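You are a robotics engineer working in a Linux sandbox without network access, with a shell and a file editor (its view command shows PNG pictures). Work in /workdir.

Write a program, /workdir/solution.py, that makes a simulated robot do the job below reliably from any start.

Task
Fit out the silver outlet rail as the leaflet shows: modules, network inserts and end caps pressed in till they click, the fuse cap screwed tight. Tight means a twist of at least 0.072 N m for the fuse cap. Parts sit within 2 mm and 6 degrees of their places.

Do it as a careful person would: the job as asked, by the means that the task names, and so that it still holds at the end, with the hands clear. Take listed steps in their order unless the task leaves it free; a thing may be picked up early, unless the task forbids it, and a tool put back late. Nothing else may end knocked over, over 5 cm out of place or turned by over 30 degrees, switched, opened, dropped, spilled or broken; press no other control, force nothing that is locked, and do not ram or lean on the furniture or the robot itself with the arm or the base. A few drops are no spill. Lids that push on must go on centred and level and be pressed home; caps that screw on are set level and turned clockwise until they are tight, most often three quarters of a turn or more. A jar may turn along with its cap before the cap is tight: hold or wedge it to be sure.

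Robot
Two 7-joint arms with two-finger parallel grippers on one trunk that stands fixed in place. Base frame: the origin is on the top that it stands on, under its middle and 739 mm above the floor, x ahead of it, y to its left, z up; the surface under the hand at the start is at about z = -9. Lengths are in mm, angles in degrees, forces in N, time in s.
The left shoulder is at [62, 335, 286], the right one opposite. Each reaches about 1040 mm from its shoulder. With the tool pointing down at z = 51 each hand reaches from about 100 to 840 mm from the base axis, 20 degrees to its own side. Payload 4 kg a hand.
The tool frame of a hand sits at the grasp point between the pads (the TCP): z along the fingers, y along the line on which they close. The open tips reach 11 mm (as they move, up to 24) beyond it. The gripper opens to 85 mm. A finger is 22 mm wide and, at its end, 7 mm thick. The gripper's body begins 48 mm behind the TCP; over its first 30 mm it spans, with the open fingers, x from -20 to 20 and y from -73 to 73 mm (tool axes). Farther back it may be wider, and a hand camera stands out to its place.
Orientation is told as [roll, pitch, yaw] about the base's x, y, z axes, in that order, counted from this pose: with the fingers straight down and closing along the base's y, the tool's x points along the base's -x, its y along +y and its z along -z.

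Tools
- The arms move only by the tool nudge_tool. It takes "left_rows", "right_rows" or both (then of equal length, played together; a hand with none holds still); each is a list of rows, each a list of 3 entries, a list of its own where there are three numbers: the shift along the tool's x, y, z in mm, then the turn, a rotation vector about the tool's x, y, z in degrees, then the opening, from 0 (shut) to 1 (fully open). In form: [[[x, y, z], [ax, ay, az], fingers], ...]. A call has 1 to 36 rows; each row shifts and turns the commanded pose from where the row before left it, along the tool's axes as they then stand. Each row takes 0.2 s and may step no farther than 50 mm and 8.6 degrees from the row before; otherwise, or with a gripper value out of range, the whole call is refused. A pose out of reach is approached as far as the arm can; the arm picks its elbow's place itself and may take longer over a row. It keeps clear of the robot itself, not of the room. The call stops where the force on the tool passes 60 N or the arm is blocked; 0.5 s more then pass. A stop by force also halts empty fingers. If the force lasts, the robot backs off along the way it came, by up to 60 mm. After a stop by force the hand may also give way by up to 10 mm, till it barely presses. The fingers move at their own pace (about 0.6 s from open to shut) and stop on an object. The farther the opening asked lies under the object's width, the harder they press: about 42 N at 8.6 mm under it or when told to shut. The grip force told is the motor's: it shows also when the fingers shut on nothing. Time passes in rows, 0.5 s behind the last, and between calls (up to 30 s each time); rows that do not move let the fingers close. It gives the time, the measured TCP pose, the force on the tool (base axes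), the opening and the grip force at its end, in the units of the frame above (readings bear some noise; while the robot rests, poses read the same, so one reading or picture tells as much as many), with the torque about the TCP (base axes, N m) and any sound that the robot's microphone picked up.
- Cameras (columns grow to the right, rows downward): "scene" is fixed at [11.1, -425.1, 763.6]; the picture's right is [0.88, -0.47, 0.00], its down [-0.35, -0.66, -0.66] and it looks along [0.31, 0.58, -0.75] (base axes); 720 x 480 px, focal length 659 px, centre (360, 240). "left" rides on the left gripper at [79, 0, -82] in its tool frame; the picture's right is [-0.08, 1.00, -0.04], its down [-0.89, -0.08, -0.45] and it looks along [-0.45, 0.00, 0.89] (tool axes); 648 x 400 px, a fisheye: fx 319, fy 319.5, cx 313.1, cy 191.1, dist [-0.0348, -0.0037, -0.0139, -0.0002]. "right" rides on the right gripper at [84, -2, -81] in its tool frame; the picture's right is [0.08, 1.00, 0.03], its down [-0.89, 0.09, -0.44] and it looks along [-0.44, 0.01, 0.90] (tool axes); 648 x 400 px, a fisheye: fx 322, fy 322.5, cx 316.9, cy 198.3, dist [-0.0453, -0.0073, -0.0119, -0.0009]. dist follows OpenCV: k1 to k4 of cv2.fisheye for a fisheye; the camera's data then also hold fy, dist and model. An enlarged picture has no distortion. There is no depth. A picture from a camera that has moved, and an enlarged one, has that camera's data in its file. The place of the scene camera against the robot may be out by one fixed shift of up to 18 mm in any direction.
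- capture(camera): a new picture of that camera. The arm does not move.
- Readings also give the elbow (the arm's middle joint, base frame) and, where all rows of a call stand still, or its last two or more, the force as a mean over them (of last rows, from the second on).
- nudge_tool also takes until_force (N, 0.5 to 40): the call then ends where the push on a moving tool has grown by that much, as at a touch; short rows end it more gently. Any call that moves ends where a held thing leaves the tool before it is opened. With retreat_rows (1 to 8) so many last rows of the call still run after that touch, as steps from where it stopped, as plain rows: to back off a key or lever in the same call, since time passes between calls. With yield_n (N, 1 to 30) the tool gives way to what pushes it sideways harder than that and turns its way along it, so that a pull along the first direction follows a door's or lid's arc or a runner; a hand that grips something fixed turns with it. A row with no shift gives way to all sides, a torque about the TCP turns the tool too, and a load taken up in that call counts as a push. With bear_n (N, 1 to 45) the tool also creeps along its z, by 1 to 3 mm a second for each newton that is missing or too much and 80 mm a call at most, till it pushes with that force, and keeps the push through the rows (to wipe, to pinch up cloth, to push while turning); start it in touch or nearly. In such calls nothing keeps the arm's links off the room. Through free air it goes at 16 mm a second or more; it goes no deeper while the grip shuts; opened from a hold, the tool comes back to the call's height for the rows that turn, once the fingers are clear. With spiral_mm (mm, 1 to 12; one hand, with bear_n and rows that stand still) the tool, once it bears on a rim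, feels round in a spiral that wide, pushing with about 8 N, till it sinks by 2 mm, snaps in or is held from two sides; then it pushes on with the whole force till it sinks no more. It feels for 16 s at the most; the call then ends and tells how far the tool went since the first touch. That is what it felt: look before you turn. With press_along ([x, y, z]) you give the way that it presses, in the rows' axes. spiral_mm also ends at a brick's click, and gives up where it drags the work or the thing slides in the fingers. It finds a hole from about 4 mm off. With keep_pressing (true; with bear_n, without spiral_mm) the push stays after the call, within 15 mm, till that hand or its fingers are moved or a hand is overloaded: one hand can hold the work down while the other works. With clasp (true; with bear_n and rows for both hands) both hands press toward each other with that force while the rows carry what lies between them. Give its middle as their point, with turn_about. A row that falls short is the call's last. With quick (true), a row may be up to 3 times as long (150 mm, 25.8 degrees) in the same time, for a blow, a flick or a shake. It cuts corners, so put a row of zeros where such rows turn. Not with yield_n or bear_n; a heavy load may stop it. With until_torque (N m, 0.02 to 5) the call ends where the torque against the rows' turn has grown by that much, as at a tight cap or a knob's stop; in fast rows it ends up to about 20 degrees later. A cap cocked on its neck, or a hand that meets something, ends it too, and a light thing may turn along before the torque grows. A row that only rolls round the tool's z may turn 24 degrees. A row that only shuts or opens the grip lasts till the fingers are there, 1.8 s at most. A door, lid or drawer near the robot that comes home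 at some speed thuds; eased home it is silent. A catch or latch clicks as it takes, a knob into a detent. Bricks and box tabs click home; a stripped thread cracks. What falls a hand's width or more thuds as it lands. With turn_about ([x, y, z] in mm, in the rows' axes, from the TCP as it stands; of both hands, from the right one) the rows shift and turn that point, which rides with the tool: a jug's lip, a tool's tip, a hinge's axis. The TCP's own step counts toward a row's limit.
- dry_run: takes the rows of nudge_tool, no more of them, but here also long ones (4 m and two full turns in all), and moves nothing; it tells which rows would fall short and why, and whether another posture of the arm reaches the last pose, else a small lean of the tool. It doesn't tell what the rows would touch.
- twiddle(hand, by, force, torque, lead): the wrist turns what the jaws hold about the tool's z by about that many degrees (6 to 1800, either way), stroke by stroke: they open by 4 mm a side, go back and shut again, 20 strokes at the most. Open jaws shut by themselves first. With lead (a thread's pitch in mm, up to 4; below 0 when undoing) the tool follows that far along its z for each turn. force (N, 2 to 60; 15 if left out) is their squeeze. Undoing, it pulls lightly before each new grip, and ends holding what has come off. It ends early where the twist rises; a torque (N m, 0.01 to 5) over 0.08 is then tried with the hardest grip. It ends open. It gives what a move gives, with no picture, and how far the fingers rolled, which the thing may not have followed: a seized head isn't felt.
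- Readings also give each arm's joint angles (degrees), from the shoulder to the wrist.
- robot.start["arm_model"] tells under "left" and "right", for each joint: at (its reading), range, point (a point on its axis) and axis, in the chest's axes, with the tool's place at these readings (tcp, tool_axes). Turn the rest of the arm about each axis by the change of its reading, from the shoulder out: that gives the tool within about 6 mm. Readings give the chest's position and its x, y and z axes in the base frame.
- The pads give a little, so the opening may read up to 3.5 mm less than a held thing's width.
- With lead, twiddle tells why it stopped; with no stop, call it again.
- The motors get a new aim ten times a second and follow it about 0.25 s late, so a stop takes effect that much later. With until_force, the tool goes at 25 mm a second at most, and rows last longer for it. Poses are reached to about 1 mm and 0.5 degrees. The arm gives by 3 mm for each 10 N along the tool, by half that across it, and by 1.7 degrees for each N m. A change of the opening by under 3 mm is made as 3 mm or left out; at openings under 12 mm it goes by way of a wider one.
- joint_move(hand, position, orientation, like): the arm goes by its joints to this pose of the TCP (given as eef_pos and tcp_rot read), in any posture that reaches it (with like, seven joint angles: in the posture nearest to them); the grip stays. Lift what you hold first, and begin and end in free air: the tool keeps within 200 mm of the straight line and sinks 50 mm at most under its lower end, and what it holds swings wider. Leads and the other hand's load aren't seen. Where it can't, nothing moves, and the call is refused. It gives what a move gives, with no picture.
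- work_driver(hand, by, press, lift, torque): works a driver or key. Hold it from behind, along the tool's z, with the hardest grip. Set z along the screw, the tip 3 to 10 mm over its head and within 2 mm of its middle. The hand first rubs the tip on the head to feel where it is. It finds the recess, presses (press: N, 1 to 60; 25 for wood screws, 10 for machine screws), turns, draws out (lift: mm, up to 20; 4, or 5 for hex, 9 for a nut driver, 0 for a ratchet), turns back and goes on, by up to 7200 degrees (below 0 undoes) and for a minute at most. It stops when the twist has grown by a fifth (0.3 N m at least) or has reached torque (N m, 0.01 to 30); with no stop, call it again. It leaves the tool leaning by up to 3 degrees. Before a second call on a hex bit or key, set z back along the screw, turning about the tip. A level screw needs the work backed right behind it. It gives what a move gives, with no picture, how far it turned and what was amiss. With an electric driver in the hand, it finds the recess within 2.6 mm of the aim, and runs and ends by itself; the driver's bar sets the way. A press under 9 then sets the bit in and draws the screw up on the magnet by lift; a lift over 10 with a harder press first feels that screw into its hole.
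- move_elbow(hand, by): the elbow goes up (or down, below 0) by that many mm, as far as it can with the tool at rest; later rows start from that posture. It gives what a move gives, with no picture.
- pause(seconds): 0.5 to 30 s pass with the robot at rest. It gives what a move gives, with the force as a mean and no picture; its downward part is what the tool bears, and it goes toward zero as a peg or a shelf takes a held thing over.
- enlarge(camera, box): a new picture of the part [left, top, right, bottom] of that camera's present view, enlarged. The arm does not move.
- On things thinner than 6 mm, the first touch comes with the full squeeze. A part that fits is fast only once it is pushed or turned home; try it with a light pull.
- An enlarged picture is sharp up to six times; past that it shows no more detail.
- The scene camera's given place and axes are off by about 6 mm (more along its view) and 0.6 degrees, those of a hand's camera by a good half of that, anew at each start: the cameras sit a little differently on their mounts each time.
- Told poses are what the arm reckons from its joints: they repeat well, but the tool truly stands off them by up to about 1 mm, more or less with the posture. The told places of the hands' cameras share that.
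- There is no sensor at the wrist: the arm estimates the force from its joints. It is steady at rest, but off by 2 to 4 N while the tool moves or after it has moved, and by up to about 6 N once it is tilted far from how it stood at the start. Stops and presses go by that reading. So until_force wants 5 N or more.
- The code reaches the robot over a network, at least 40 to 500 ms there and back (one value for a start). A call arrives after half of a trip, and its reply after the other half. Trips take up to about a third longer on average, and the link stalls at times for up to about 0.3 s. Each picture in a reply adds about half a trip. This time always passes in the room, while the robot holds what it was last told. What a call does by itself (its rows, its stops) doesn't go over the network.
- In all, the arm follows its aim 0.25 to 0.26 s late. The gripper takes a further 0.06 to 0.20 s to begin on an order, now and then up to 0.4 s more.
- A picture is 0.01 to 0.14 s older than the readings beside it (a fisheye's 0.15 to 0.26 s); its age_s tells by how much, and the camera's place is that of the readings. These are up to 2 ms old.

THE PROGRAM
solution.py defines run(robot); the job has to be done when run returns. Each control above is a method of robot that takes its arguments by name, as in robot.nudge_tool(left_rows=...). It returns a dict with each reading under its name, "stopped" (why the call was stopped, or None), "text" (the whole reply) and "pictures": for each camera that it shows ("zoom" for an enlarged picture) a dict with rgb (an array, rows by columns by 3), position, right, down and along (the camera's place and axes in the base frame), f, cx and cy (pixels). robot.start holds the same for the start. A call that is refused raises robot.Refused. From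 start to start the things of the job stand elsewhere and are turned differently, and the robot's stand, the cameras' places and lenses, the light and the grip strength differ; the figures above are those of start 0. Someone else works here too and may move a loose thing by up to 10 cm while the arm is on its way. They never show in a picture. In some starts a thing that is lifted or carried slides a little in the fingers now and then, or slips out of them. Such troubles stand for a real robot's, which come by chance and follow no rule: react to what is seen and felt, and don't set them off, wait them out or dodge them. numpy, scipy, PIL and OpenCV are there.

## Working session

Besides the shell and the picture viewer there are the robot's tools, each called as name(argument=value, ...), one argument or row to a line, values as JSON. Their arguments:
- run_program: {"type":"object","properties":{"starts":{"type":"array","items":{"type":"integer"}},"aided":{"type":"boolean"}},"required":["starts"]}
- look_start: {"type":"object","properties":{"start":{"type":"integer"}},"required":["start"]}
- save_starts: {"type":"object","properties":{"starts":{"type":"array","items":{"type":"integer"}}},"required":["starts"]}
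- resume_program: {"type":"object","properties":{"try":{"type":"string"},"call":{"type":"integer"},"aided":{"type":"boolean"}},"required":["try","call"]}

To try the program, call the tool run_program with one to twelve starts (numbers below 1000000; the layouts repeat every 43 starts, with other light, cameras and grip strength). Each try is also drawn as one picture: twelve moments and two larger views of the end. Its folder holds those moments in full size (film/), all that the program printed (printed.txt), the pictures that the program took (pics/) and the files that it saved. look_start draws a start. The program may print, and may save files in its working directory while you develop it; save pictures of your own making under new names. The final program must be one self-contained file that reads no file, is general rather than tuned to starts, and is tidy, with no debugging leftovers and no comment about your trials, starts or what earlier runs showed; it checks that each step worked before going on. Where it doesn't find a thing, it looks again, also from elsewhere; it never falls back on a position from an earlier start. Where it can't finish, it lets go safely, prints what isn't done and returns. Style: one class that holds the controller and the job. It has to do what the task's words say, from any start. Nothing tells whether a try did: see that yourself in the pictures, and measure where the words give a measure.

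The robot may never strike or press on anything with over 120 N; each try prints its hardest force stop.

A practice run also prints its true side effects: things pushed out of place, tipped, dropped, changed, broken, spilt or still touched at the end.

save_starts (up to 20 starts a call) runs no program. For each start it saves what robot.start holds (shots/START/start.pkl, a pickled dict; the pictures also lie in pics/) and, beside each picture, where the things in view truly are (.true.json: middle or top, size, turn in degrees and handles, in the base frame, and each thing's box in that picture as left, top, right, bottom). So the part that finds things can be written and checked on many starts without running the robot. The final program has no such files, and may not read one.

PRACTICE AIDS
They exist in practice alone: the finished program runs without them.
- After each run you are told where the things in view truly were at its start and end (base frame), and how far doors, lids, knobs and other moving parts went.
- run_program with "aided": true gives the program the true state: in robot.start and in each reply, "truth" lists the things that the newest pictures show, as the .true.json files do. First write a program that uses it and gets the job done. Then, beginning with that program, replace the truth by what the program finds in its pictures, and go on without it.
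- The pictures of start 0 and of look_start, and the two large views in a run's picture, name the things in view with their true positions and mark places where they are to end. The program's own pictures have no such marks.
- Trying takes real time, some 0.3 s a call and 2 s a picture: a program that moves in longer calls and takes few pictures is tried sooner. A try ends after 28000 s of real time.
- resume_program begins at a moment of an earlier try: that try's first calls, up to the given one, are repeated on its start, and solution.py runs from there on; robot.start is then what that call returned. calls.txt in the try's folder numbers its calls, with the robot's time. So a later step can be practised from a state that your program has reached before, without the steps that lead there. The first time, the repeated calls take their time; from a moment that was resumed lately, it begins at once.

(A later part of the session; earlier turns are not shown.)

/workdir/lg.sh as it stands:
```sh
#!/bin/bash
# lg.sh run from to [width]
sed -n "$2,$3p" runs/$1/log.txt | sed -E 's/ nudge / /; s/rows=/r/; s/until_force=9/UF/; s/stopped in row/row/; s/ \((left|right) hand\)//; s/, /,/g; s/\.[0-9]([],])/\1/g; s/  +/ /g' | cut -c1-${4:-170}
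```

```bash
cd /workdir; ./lg.sh 029_start102 595 724 150 | grep -v "settle<\|set_fingers\|withdraw\|assume\|travel\|relax\|<pick\|bear_n=\(18\|32\)" | head -52; ./lg.sh 029_start102 725 1200 150 | grep "resight\|plan\|heard\|!!" 
```

```text
== @526 end cap 1054s 341MB
 plan 2s end cap right seat press w 51 cost 2.4 lean 0>0 tilt 0>0
 @537 resight end cap 0.84/0.97/175 0.61/0.96/120 moved 1.3 1.7 tilt 2 err [-0.1 -0.8 -1] tilt 0 yaw 61.0
 @543 grip end cap 0.67/0.93/112 0.48/0.92/70 2 best 0.67 d [ 0.9 -0.3 -1. ] [-0. -0.5 0] err [ 0.3 0.6 -0] tilt 2 yaw 96.0
 @543 rail 0.83/0.96/310 0.83/0.96/312 d [ 0.9 -2.2 0. ] yaw -83.88 err [-0.3 0.6 -0] tilt 0 yaw -83.0
 home [177.6 48.1 35] mouth 56.5
#497 1088s move<set_in r r1 [177,50,100] [0,0,-83] F [-1,0,0] op 50.8 
#498 1091s feel<sink r r9 UF [176,51,59] [0,0,-83] F [-0,-0,-0] op 50.8 
#501 1096s feel<sink r r12 UF [177,48,42] [0,0,-83] F [-1,0,0] op 50.8 ['row 12: touch']
#504 1101s bear<click r r7 bear_n=45 [176,49,39] [1,0,-83] F [-4,-10,44] op 51.5 
#505 1102s click<set_in r r2 [176,49,39] [1,0,-83] F [-4,-11,48] op 51.5 
== @556 end cap 1107s 341MB
 home [177.5 47.2 65]
#512 1112s feel<sink r r9 UF [177,47,70] [-0,0,-83] F [0,-0,0] op 0.0 ['row 9: touch']
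#515 1118s bear<click r r7 bear_n=45 [175,48,69] [0,0,-83] F [-5,-9,44] op 0.0 
#516 1119s click<press_home r r2 [175,48,68] [0,0,-84] F [-6,-11,51] op 0.0 
== @566 end cap 1122s 341MB
 home [177.5 47.2 65]
#522 1126s feel<sink r r9 UF [177,47,70] [0,0,-83] F [-0,-0,1] op 0.0 ['row 9: touch']
#525 1132s bear<click r r7 bear_n=45 [175,47,69] [0,0,-83] F [-3,-10,45] op 0.0 
#526 1133s click<press_home r r2 [175,47,69] [0,0,-83] F [-3,-11,50] op 0.0 
== @576 end cap 1136s 341MB
 home [177.5 47.2 65]
#532 1140s feel<sink r r9 UF [177,48,70] [0,0,-84] F [-0,0,1] op 0.0 ['row 9: touch']
#535 1146s bear<click r r7 bear_n=45 [175,48,69] [0,0,-84] F [-4,-9,45] op 0.0 
#536 1147s click<press_home r r2 [175,48,68] [0,0,-84] F [-4,-9,50] op 0.0 
!! end cap: it does not stand in its seat
== @586 end cap 1150s 341MB
 @590 resight end cap 0.63/0.96/277 0.71/0.97/347 0.81/0.98/415 moved 2.3 1.0 tilt 89 err [ 0.7 0.1 -0] tilt 90 yaw 126.0
 plan 1s end cap right detour w 51 cost 6.3 lean 34>55 tilt 89>0
 @593 resight end cap 0.82/0.98/201 0.82/0.98/198 moved 0.4 1.1 tilt 88 err [ 0.6 0.4 -0] tilt 90 yaw 126.0
 @599 grip end cap 0.88/0.98/179 0.87/0.98/177 2 best 0.88 d [ 0. -0.5 0] [ 0.2 2.5 -0] err [ 0.4 -0.6 0] tilt 2 yaw 120.0
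#549 1173s move<set_down r r1 [316,-81,87] [1,-57,-60] F [0,1,-0] op 51.2 
#550 1175s feel<set_down r r9 UF [317,-82,48] [1,-57,-61] F [-1,0,6] op 51.2 
== @604 end cap 1179s 341MB
 plan 1s end cap right seat press w 51 cost 2.0 lean 0>0 tilt 0>0
 @609 resight end cap 0.81/0.97/169 0.59/0.97/117 moved 0.6 0.4 tilt 0 err [ 0.9 -0.4 -1. ] tilt 0 yaw 120.0
 @615 grip end cap 0.75/0.97/137 0.53/0.97/95 2 best 0.75 d [-0.9 -0.2 0] [ 0.1 0.5 -0. ] err [ 0.3 -1.2 -0] tilt 1 yaw 96.0
 @615 rail 0.51/0.56/23 0.51/0.55/20 d [-2.1 -0.1 -0. ] yaw -83.82 err [-0.6 0.7 -0] tilt 0 yaw -84.0
 home [177. 51.3 35] mouth 56.8
#563 1197s move<set_in r r1 [176,53,99] [-0,-0,-83] F [-0,0,-0] op 50.8 
#564 1199s feel<sink r r8 UF [177,54,78] [-0,-0,-83] F [-1,-0,0] op 50.8 ['row 6: touch']
 @620 grip end cap 0.76/0.97/138 0.54/0.97/96 2 best 0.76 d [ 0.2 0.1 -0] [0. 0.1 0] err [ 0.2 -1.3 -0] tilt 1 yaw 96.0
 @620 rail 0.53/0.57/33 0.54/0.57/37 d [1. 0.1 0. ] yaw -83.84 err [-0.5 -0.3 -0] tilt 0 yaw -84.0
 home [177.2 50.2 35] mouth 56.7
#567 1202s move<set_in r r1 [176,52,99] [0,-0,-83] F [-1,-0,-0] op 50.8 
#568 1204s feel<sink r r8 UF [176,53,78] [0,-0,-83] F [-0,0,0] op 50.8 ['row 7: touch']
 @625 grip end cap 0.78/0.97/137 0.55/0.97/95 2 best 0.78 d [0.1 0. 0] [0.1 0. 0. ] err [ 0.8 -0.4 -0] tilt 0 yaw 96.0
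 @625 rail 0.56/0.57/50 0.56/0.57/50 d [ 0.2 0.5 -0. ] yaw -83.79 err [ 0.1 -0.5 -0] tilt 0 yaw -84.0
 home [177.5 50. 36. ] mouth 56.9
#571 1208s move<set_in r r1 [177,53,98] [0,-0,-83] F [-0,-0,-1] op 50.8 
#572 1210s feel<sink r r8 UF [177,53,78] [-0,-0,-83] F [-1,0,0] op 50.8 ['row 7: touch']
 @643 resight end cap 0.83/0.97/361 0.59/0.96/252 moved 0.9 0.4 tilt 0 err [ 0.8 0.4 -0] tilt 0 yaw 90.0
 plan 2s end cap right seat press w 51 cost 2.6 lean 0>0 tilt 0>0
 @650 resight end cap 0.80/0.98/164 0.57/0.97/107 moved 1.0 0.2 tilt 1 err [ 0.4 1.3 -1. ] tilt 0 yaw 90.0
!! end cap: it does not go in
 @686 resight end cap 0.78/0.97/318 0.56/0.96/209 moved 0.7 0.2 tilt 0 err [-0.1 1.1 -0] tilt 0 yaw 90.0
 plan 2s end cap left seat press w 51 cost 2.8 lean 10>10 tilt 0>0
 @699 resight end cap 0.80/0.99/159 0.57/0.98/102 moved 0.2 0.4 tilt 0 err [ 0. 0.9 -0] tilt 0 yaw 90.0
!! end cap: it does not go in
 @739 resight end cap 0.82/0.99/363 0.59/0.98/260 moved 0.3 0.6 tilt 1 err [ 0.3 0.8 -0] tilt 0 yaw 90.0
 plan 3s end cap left seat press w 51 cost 3.2 lean 9>10 tilt 1>0
 @746 resight end cap 0.81/0.98/179 0.59/0.97/128 moved 0.8 0.3 tilt 0 err [ 0.5 1.5 -0] tilt 0 yaw 90.0
!! end cap: it does not go in
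 @782 resight end cap 0.73/0.96/307 0.53/0.95/204 moved 4.2 0.4 tilt 0 err [-0.1 0.7 -0] tilt 0 yaw 90.0
 plan 4s end cap left seat press w 51 cost 4.3 lean 0>0 tilt 0>0
 @786 resight end cap 0.81/0.98/174 0.59/0.97/120 moved 0.8 0.1 tilt 0 err [ 0.7 1. -0] tilt 0 yaw 90.0
!! end cap: it does not go in
 @820 resight end cap 0.81/0.99/358 0.59/0.98/254 moved 0.8 0.5 tilt 0 err [ 0.6 2.1 -0] tilt 0 yaw 90.0
 plan 4s end cap right seat press w 51 cost 4.6 lean 10>10 tilt 0>0
 @836 resight end cap 0.77/0.97/138 0.54/0.96/79 moved 0.9 0.3 tilt 1 err [ 0.8 1.3 -0] tilt 0 yaw 90.0
!! end cap: it does not go in
 @872 resight end cap 0.79/0.97/323 0.56/0.97/209 moved 1.0 0.1 tilt 0 err [-0.4 1.2 -0] tilt 0 yaw 90.0
 plan 4s end cap left seat press w 51 cost 5.2 lean 10>10 tilt 0>0
 @885 resight end cap 0.82/0.97/181 0.60/0.97/128 moved 0.4 0.2 tilt 0 err [-0.5 1.6 -0] tilt 0 yaw 90.0
#822 1752s bear<click l r7 bear_n=32 [214,-272,66] [0,0,-83] F [-1,10,32] op 0.0 ['heard: snap']
 @972 resight end cap 0.23/0.87/8 0.23/0.81/-55 moved 2.1 0.5 tilt 5 err [ 0.6 8. -8] tilt 0 yaw 96.0
 plan 0s end cap left seat press w 51 cost 1.9 lean 6>0 tilt 6>0
 @975 resight end cap 0.12/0.79/-23 0.15/0.53/-85 moved 1.2 0.4 tilt 6 err [-2.2 6.7 -8] tilt 0 yaw 96.0
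!! end cap: it is not where it was
 plan 1s end cap left seat press w 51 cost 2.3 lean 0>0 tilt 0>0
 @986 resight end cap 0.80/0.96/103 0.51/0.92/49 moved 1.3 0.8 tilt 1 err [ 0.1 1.2 -0] tilt 0 yaw 96.0
#892 1917s bear<click l r7 bear_n=45 [177,51,39] [-0,0,95] F [-0,9,44] op 51.2 ['heard: snap']
!! The rail is fitted out.
```

```bash
cd /workdir && wc -l src/*.py && cat src/a_geometry.py src/b_shapes.py
```

```text
   148 src/a_geometry.py
   234 src/b_shapes.py
   234 src/c_vision.py
   180 src/c_vision2.py
   189 src/d_arm.py
    14 src/e_room.py
    83 src/f_holds.py
   260 src/m_controller.py
   246 src/n_looking.py
   134 src/o_planning.py
   212 src/p_handling.py
    48 src/q_job.py
  1982 total
"""Fits out the outlet rail: eight modules, the fuse cap, two network inserts and two end caps."""
import contextlib
import itertools
import re
from types import SimpleNamespace as Record

import cv2
import numpy as np
from scipy.optimize import linear_sum_assignment
from scipy.spatial import ConvexHull
from scipy.spatial.distance import cdist
from scipy.spatial.transform import Rotation

# ---------------------------------------------------------------------------------------------
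# Poses are 4 x 4 matrices in the base frame. Lengths are in mm, angles in degrees.
# ---------------------------------------------------------------------------------------------

X, Y, Z = np.eye(3)
DOWN = np.diag([-1.0, 1.0, -1.0])
CORNERS = np.array(list(itertools.product((-1, 1), repeat=3)))


def unit(vector):
    return vector / (np.linalg.norm(vector, axis=-1, keepdims=True) + 1e-12)


def turn(vector):
    """The rotation matrix of a rotation vector."""
    return cv2.Rodrigues(np.radians(vector))[0]


def turn_of(matrix):
    """The rotation vector of a rotation matrix."""
    return Rotation.from_matrix(matrix).as_rotvec(degrees=True)


def angle_between(a, b):
    return float(np.degrees(np.arccos(np.clip(unit(a) @ unit(b), -1, 1))))


def heading(vector):
    return float(np.degrees(np.arctan2(vector[1], vector[0])))


def align(a, b):
    """The smallest rotation that takes direction a to direction b."""
    return turn(unit(np.cross(a, b)) * angle_between(a, b))


def frame(place=(0, 0, 0), axes=np.eye(3)):
    pose = np.eye(4)
    pose[:3, :3], pose[:3, 3] = axes, place
    return pose


def inverse(pose):
    return frame(-pose[:3, 3] @ pose[:3, :3], pose[:3, :3].T)


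def yawed(angle):
    return frame(axes=turn(Z * angle))


def shifted(pose, shift):
    return frame(pose[:3, 3] + shift, pose[:3, :3])


def apply(pose, points):
    return np.asarray(points) @ pose[:3, :3].T + pose[:3, 3]


def within(pose, points):
    return (np.asarray(points) - pose[:3, 3]) @ pose[:3, :3]


def apart(a, b):
    """The distance and the angle between two poses."""
    cosine = (np.trace(a[:3, :3].T @ b[:3, :3]) - 1) / 2
    return float(np.linalg.norm(a[:3, 3] - b[:3, 3])), float(np.degrees(np.arccos(np.clip(cosine, -1, 1))))


def tool_axes(yaw, tilt=0.0):
    """Fingers down, then leant about the closing line; a positive tilt raises the camera."""
    return turn(Z * yaw) @ DOWN @ turn(Y * tilt)


def box(low, high, pose=np.eye(4)):
    """A box as the pose of its middle and its half sizes."""
    low, high = np.asarray(low, float), np.asarray(high, float)
    return pose @ frame((low + high) / 2), np.abs(high - low) / 2


def placed(boxes, pose):
    return [(pose @ middle, half) for middle, half in boxes]


def distance_to(boxes, points):
    """Each point's distance from the nearest box, below zero inside one."""
    poses, halves = (np.array(column, np.float32) for column in zip(*boxes))
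    axes = poses[:, :3, :3].transpose(2, 0, 1)
    local = axes @ np.float32(points).reshape(-1, 3).T - (axes * poses[:, :3, 3]).sum(2, keepdims=True)
    out = np.abs(local) - halves.T[..., None]
    gaps = np.sqrt(np.square(np.maximum(out, 0)).sum(0)) + np.minimum(out.max(0), 0)
    return gaps.min(0).reshape(np.shape(points)[:-1])


def hidden(boxes, points, eye, grow=0.0):
    """Which points have a box between them and the eye."""
    covered = np.zeros(len(points), bool)
    for middle, half in boxes:
        start = within(middle, eye)
        way = within(middle, points) - start + 1e-9
        one, other = (-half - grow - start) / way, (half + grow - start) / way
        enters, leaves = np.minimum(one, other).max(1), np.maximum(one, other).min(1)
        covered |= (enters < leaves) & (enters < 1) & (leaves > 0)
    return covered


def least_gaps(ones, others, shifts, enough=6.0):
    """For each shift of some boxes, their least gap from other boxes: below zero where they overlap."""
    a, b = np.array([one[0] for one in ones])[:, None], np.array([other[0] for other in others])[None]
    half_a, half_b = np.array([one[1] for one in ones])[:, None], np.array([other[1] for other in others])[None]
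    axes_a, axes_b = np.broadcast_arrays(a[..., :3, :3].swapaxes(2, 3), b[..., :3, :3].swapaxes(2, 3))
    crossed = np.cross(axes_a[:, :, :, None], axes_b[:, :, None]).reshape(len(ones), len(others), 9, 3)
    tests = np.concatenate([axes_a, axes_b, unit(crossed + 1e-5)], 2).swapaxes(2, 3)
    spans = (half_a[:, :, None] @ np.abs(axes_a @ tests) + half_b[:, :, None] @ np.abs(axes_b @ tests))[:, :, 0]
    mean = shifts.mean(0)
    offsets = (((a - b)[:, :, None, :3, 3] + mean) @ tests)[:, :, 0]
    near = (np.abs(offsets) - spans).max(2) < enough + np.linalg.norm(shifts - mean, axis=1).max()
    gaps = np.abs((shifts - mean) @ tests[near] + offsets[near][:, None]) - spans[near][:, None]
    return gaps.max(2).min(0, initial=enough)


def lowest(boxes):
    return min(middle[2, 3] - np.abs(middle[2, :3]) @ half for middle, half in boxes)


def highest(boxes):
    return max(middle[2, 3] + np.abs(middle[2, :3]) @ half for middle, half in boxes)


def poses_between(a, b, step, swing):
    """Evenly spaced poses that lead from one pose to another."""
    spin = turn_of(a[:3, :3].T @ b[:3, :3])
    count = int(max(apart(a, b)[0] / step, np.linalg.norm(spin) / swing)) + 1
    return [frame(a[:3, 3] + (b - a)[:3, 3] * share, a[:3, :3] @ turn(spin * share))
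            for share in np.arange(1, count + 1) / count]

# ---------------------------------------------------------------------------------------------
# The kit's shapes, at size 1. A part stands on z = 0 as it does in the rail, x along the rail.
# ---------------------------------------------------------------------------------------------

HUES = {'red': (4, 11), 'rocker': (15, 13), 'orange': (25, 15), 'brass': (42, 14), 'yellow': (49, 14),
        'green': (130, 25), 'teal': (183, 18), 'blue': (222, 18)}
SHADES = {'white': (0.6, 1.5), 'silver': (0.3, 1.5), 'grey': (0.05, 0.35), 'black': (-2.0, -0.3)}
COLOURS = [*HUES, *SHADES]
DARK = ('black', 'grey', 'fuse cap')
BOARD_TINT = np.float32([1.06, 1, 1])
PITCHES = {'black': 30, 'grey': 30, 'white': 45, 'red': 45, 'green': 30, 'yellow': 30, 'teal': 45}
HOSTS = {'fuse cap': 'grey', 'insert': 'teal'}
BAYS = [(-135, 30), (-105, 30), (-67.5, 45), (-22.5, 45), (22.5, 45), (60, 30), (90, 30), (127.5, 45)]
TONGUES = (-161.8, 161.8)
RAIL_ON_BOARD = np.array([0.0, -75.0, 0.0])
PLAN_ON_LEAFLET, PLAN_SCALE = np.array([134.0, 44.5, 0.0]), 0.357
BOARD_THICKNESS, RAIL_HEIGHT, MODULE_HEIGHT, MODULE_BODY = 6.0, 34.0, 33.0, 22.3


def oblong(width, depth, x=0.0, y=0.0):
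    return np.array([[1, 1], [-1, 1], [-1, -1], [1, -1]]) * [width / 2, depth / 2] + [x, y]


def disc(diameter, x=0.0, y=0.0):
    angles = np.linspace(0, 2 * np.pi, 24, endpoint=False)
    return np.stack([np.cos(angles), np.sin(angles)], 1) * diameter / 2 + [x, y]


def make_shape(solids, marks=(), spacing=2.5, rounding=0.0):
    """Sample points along a thing's edges and on its faces, and the boxes that it fills.

    A solid is (colour, lower outline, its height, upper outline, its height). A mark is an
    opening or a print on a face: (colour, outline, height, 1 if it looks up or else -1).
    A silver top is known to be brighter than what lies beside it. rounding is the edges' radius.
    """
    edges, faces, boxes, cores = [], [], [], []

    def ring(outline, height):
        return np.column_stack([outline, np.full(len(outline), height)])

    def steps(length):
        count = max(1, round(length / spacing))
        return (np.arange(count) + 0.5) / count

    def add_edge(a, b, one, other, smooth=False, bright=0):
        length, tangent = np.linalg.norm(b - a), unit(b - a)
        rest = [*tangent, *one, *other, *np.cross(Z, tangent) * bright, smooth, length / len(steps(length)),
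                rounding * (abs(one @ other) < 0.1)]
        edges.extend([*(a + (b - a) * t), *rest] for t in steps(length))

    def inside(outline, point):
        return cv2.pointPolygonTest(np.float32(outline), (float(point[0]), float(point[1])), True)

    def add_face(colour, outline, height, normal, skipped):
        low, size = outline.min(0), np.ptp(outline, axis=0)
        for u, v in itertools.product(steps(size[0]), steps(size[1])):
            point = low + size * [u, v]
            if inside(outline, point) > 0.8 and all(
                    inside(mark[1], point) < -0.8 for mark in skipped if abs(mark[2] - height) < 1):
                faces.append([*point, height, *normal, COLOURS.index(colour)])

    for colour, lower, foot, upper, top in solids:
        low, high = ring(lower, foot), ring(upper, top)
        sides = unit(np.cross(np.roll(low, -1, 0) - low, high - low))
        for i, side in enumerate(sides):
            j = (i + 1) % len(sides)
            add_edge(low[i], low[j], side, -Z)
            add_edge(high[i], high[j], side, Z, bright=colour == 'silver')
            if top - foot > 3.5:
                add_edge(low[i], high[i], side, sides[i - 1], len(sides) > 4)
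                for u, v in itertools.product(steps(np.linalg.norm(low[j] - low[i])), steps(top - foot)):
                    point = low[i] + (low[j] - low[i]) * u + (high[i] - low[i]) * v
                    faces.append([*point, *side, COLOURS.index(colour)])
        add_face(colour, lower, foot, -Z, marks)
        add_face(colour, upper, top, Z, marks)
        corners = np.vstack([low, high])
        boxes.append(box(corners.min(0), corners.max(0)))
        narrow = np.minimum(np.ptp(low, axis=0), np.ptp(high, axis=0))[:2] / 2
        for share in ([1, 1],) if len(sides) == 4 else ([0.92, 0.38], [0.7, 0.7], [0.38, 0.92]):
            cores.append((boxes[-1][0], np.append(narrow * share, boxes[-1][1][2])))
    for index, (colour, outline, height, facing) in enumerate(marks):
        corners = ring(outline, height)
        for a, b in zip(corners, np.roll(corners, -1, 0)):
            add_edge(a, b, Z * facing, Z * facing, bright=-(colour == 'silver'))
        if colour:
            add_face(colour, outline, height, Z * facing, marks[index + 1:])

    edges, faces = np.array(edges, float), np.array(faces, float)
    faces = faces[distance_to(cores, faces[:, :3] + faces[:, 3:6] * 0.6) > 0]
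    low, high = edges[:, :3].min(0), edges[:, :3].max(0)
    return Record(points=edges[:, :3], tangents=edges[:, 3:6], normals=edges[:, 6:12].reshape(-1, 2, 3),
                  bright=edges[:, 12:15], smooth=edges[:, 15] > 0, lengths=edges[:, 16], radii=edges[:, 17],
                  spots=faces[:, :3], facing=faces[:, 3:6], colours=faces[:, 6].astype(int), boxes=boxes,
                  cores=cores, patch=spacing ** 2, round=len(solids[0][1]) > 4, middle=(low + high) / 2,
                  radius=float(np.linalg.norm(high - low)) / 2,
                  corners=np.vstack([ring(*pair) for solid in solids for pair in (solid[1:3], solid[3:5])]))


def prism(colour, outline, foot, top):
    return colour, outline, foot, outline, top


def tapered(colour, width, depth, chamfer, top):
    """A block with chamfered lower edges."""
    return [(colour, oblong(width - 2 * chamfer, depth - 2 * chamfer), 0, oblong(width, depth), chamfer),
            prism(colour, oblong(width, depth), chamfer, top)]


def part_shape(kind):
    """An end cap, an insert, the fuse cap, or the module of that colour."""
    if kind == 'end cap':
        return make_shape([prism('blue', oblong(18.4, 52), 0, 40.9)], [(None, oblong(9.6, 38.4), 0, -1)], 2.5, 1.6)
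    if kind == 'insert':
        port = [('black', oblong(12, 13), 21.5, 1), (None, oblong(7.5, 2.6), 21.5, 1)]
        return make_shape(tapered('orange', 15, 17, 1.2, 21.5), port, 1.8)
    if kind == 'fuse cap':
        return make_shape([prism('brass', disc(9.1), 0, 11.7), prism('black', disc(23), 11.7, 26.7)], (), 2, 0.9)
    solids = tapered(kind, PITCHES[kind] - 4.8, 43.3, 1.85, MODULE_BODY)
    solids.append(prism(kind, oblong(PITCHES[kind] - 0.8, 51.7), MODULE_BODY, MODULE_HEIGHT))
    if kind == 'black':
        solids.append(prism('rocker', oblong(14, 26), MODULE_HEIGHT, 36))
    marks = {'black': [], 'grey': [(None, disc(10.4))], 'white': [(None, disc(37.8))], 'red': [('red', disc(37.8))],
             'green': [(None, oblong(13.7, 6.2, 0, y)) for y in (-10.35, 10.35)], 'yellow': [(None, oblong(7.9, 17.6))],
             'teal': [(None, oblong(15.8, 17.7, 0, y)) for y in (-11.5, 11.5)]}[kind]
    return make_shape(solids, [(colour, outline, MODULE_HEIGHT, 1) for colour, outline in marks])


def rail_shape(y=0.0, beside=(), spacing=3.5):
    """The rail with its bays and the two tongues that take the end caps."""
    solids = [prism('silver', oblong(303.8, 51.4, 0, y), 0, RAIL_HEIGHT), *beside]
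    for x in TONGUES:
        solids += [prism('silver', oblong(8, 36, x, y), 3, 23.1),
                   ('silver', oblong(8, 36, x, y), 23.1, oblong(5.6, 33.6, x, y), 24.3)]
    bays = [('silver', oblong(pitch - 3.8, 44.6, x, y), RAIL_HEIGHT, 1) for x, pitch in BAYS]
    return make_shape(solids, bays, spacing)


def board_shape():
    """The board, whose top is at z = 0, with the rail on it."""
    return rail_shape(RAIL_ON_BOARD[1], [prism('grey', oblong(540, 260), -BOARD_THICKNESS, 0)], 9)


def board_boxes():
    """The board itself, the fuse cap's stand and the rail's two holders."""
    spans = [([-270, -130, -BOARD_THICKNESS], [270, 130, 0]), ([107, 82, 0], [143, 118, 12])]
    return [box(*span) for span in spans + [([110 * side, -112, 0], [182 * side, -38, 12]) for side in (-1, 1)]]


def leaflet_shape():
    """The sheet's lowest row of panels, from the middle of its lower edge, with the rail as seen from above."""
    prints = [oblong(134.3, 88, x, 51) for x in (-134.3, 134.3)] + [oblong(122, 18.4, *PLAN_ON_LEAFLET[:2])]
    return make_shape([prism('white', oblong(420, 95, 0, 47.5), -3, 0)], [(None, outline, 0, 1) for outline in prints], 8)


def enlarged(boxes, factor):
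    return [(frame(middle[:3, 3] * factor), half * factor) for middle, half in boxes]


def scaled(shape, factor):
    larger = Record(**vars(shape))
    for name in ('points', 'lengths', 'spots', 'middle', 'radius', 'corners'):
        setattr(larger, name, getattr(shape, name) * factor)
    larger.boxes, larger.cores = enlarged(shape.boxes, factor), enlarged(shape.cores, factor)
    return larger


def joined(shape, additions):
    """A shape with others added to it, each at its place."""
    whole = Record(**vars(shape))
    for other, place in additions:
        for name in ('points', 'tangents', 'normals', 'bright', 'smooth', 'lengths', 'radii', 'spots', 'facing',
                     'colours'):
            added = getattr(other, name) + place if name in ('points', 'spots') else getattr(other, name)
            setattr(whole, name, np.concatenate([getattr(whole, name), added]))
        whole.boxes = whole.boxes + placed(other.boxes, frame(place))
        whole.cores = whole.cores + placed(other.cores, frame(place))
    return whole


def seats_for(order, scale):
    """The leaflet's steps: the kind of part, its place on the rail, the heights above that place at which
    it enters and at which it stands by itself, and how far aside it keeps on its way down to there."""
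    top = RAIL_HEIGHT + MODULE_HEIGHT - MODULE_BODY
    along = {kind: x for kind, (x, _) in zip(order, BAYS)}
    steps = [(kind, [x, 0, RAIL_HEIGHT - MODULE_BODY], MODULE_BODY, 9, 0) for kind, (x, _) in zip(order, BAYS)]
    steps.append(('fuse cap', [along['grey'], 0, top - 9.7], 9.7, 4, 0))
    steps += [('insert', [along['teal'], y, top - 11], 11, 5.5, 0) for y in (-11.5, 11.5)]
    steps += [('end cap', [x, 0, 3], 21.3, 9, 2.5 * np.sign(x)) for x in TONGUES]
    return [Record(kind=kind, place=np.multiply(place, scale), entry=entry * scale, stand=stand * scale,
                   aside=X * aside, done=False, presses=0) for kind, place, entry, stand, aside in steps]


def resting_poses(shape):
    """A part as it rests over the origin: upright, on either side, and upside down."""
    planes = ConvexHull(shape.corners - shape.middle).equations
    poses = []
    for down in (-Z, X, Y, Z):
        plane = planes[np.argmax(planes[:, :3] @ down / -planes[:, 3])]
        axes = DOWN if down[2] > 0 else align(plane[:3], -Z)
        poses.append(frame(-plane[3] * Z - axes @ shape.middle, axes))
    return poses


def quarters_off(pose):
    """How many quarter turns a part is from upright."""
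    return round(angle_between(pose[:3, 2], Z) / 90)


def equivalents(shape, pose):
    """The poses in which a part is the same as in this one."""
    return [pose @ yawed(yaw) for yaw in range(0, 360, 30 if shape.round else 180)]


def rests_at(shape, spot, quarters):
    """The ways in which a part can rest on a spot, so many quarter turns from upright: each with its equivalents."""
    rests = resting_poses(shape)
    sweep = 360 if quarters == 1 else 30 if shape.round else 180
    return [equivalents(shape, shifted(yawed(yaw) @ rest, spot)) for yaw in range(0, sweep, 30)
            for rest in (rests[:1], rests[1:2 if shape.round else 3], rests[3:])[quarters]]


def look_alikes(shape, pose):
    """A pose of a part, and those in which it has nearly the same outline."""
    sides = np.ptp(shape.corners, axis=0)
    squarish = not shape.round and abs(sides[0] / sides[1] - 1) < 0.2
    return [pose @ frame(shape.middle, flip @ turn(Z * yaw)) @ frame(-shape.middle)
            for yaw in ((0, 90) if squarish else (0,)) for flip in (np.eye(3), DOWN)]


def differing(shape, a, b):
    """The distance and the angle between two poses of a part, which is alike when turned half round."""
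    angle = angle_between(a[:3, 2], b[:3, 2]) if shape.round else min(
        apart(a @ yawed(yaw), b)[1] for yaw in (0, 180))
    return float(np.linalg.norm(apply(a, shape.middle) - apply(b, shape.middle))), angle
```

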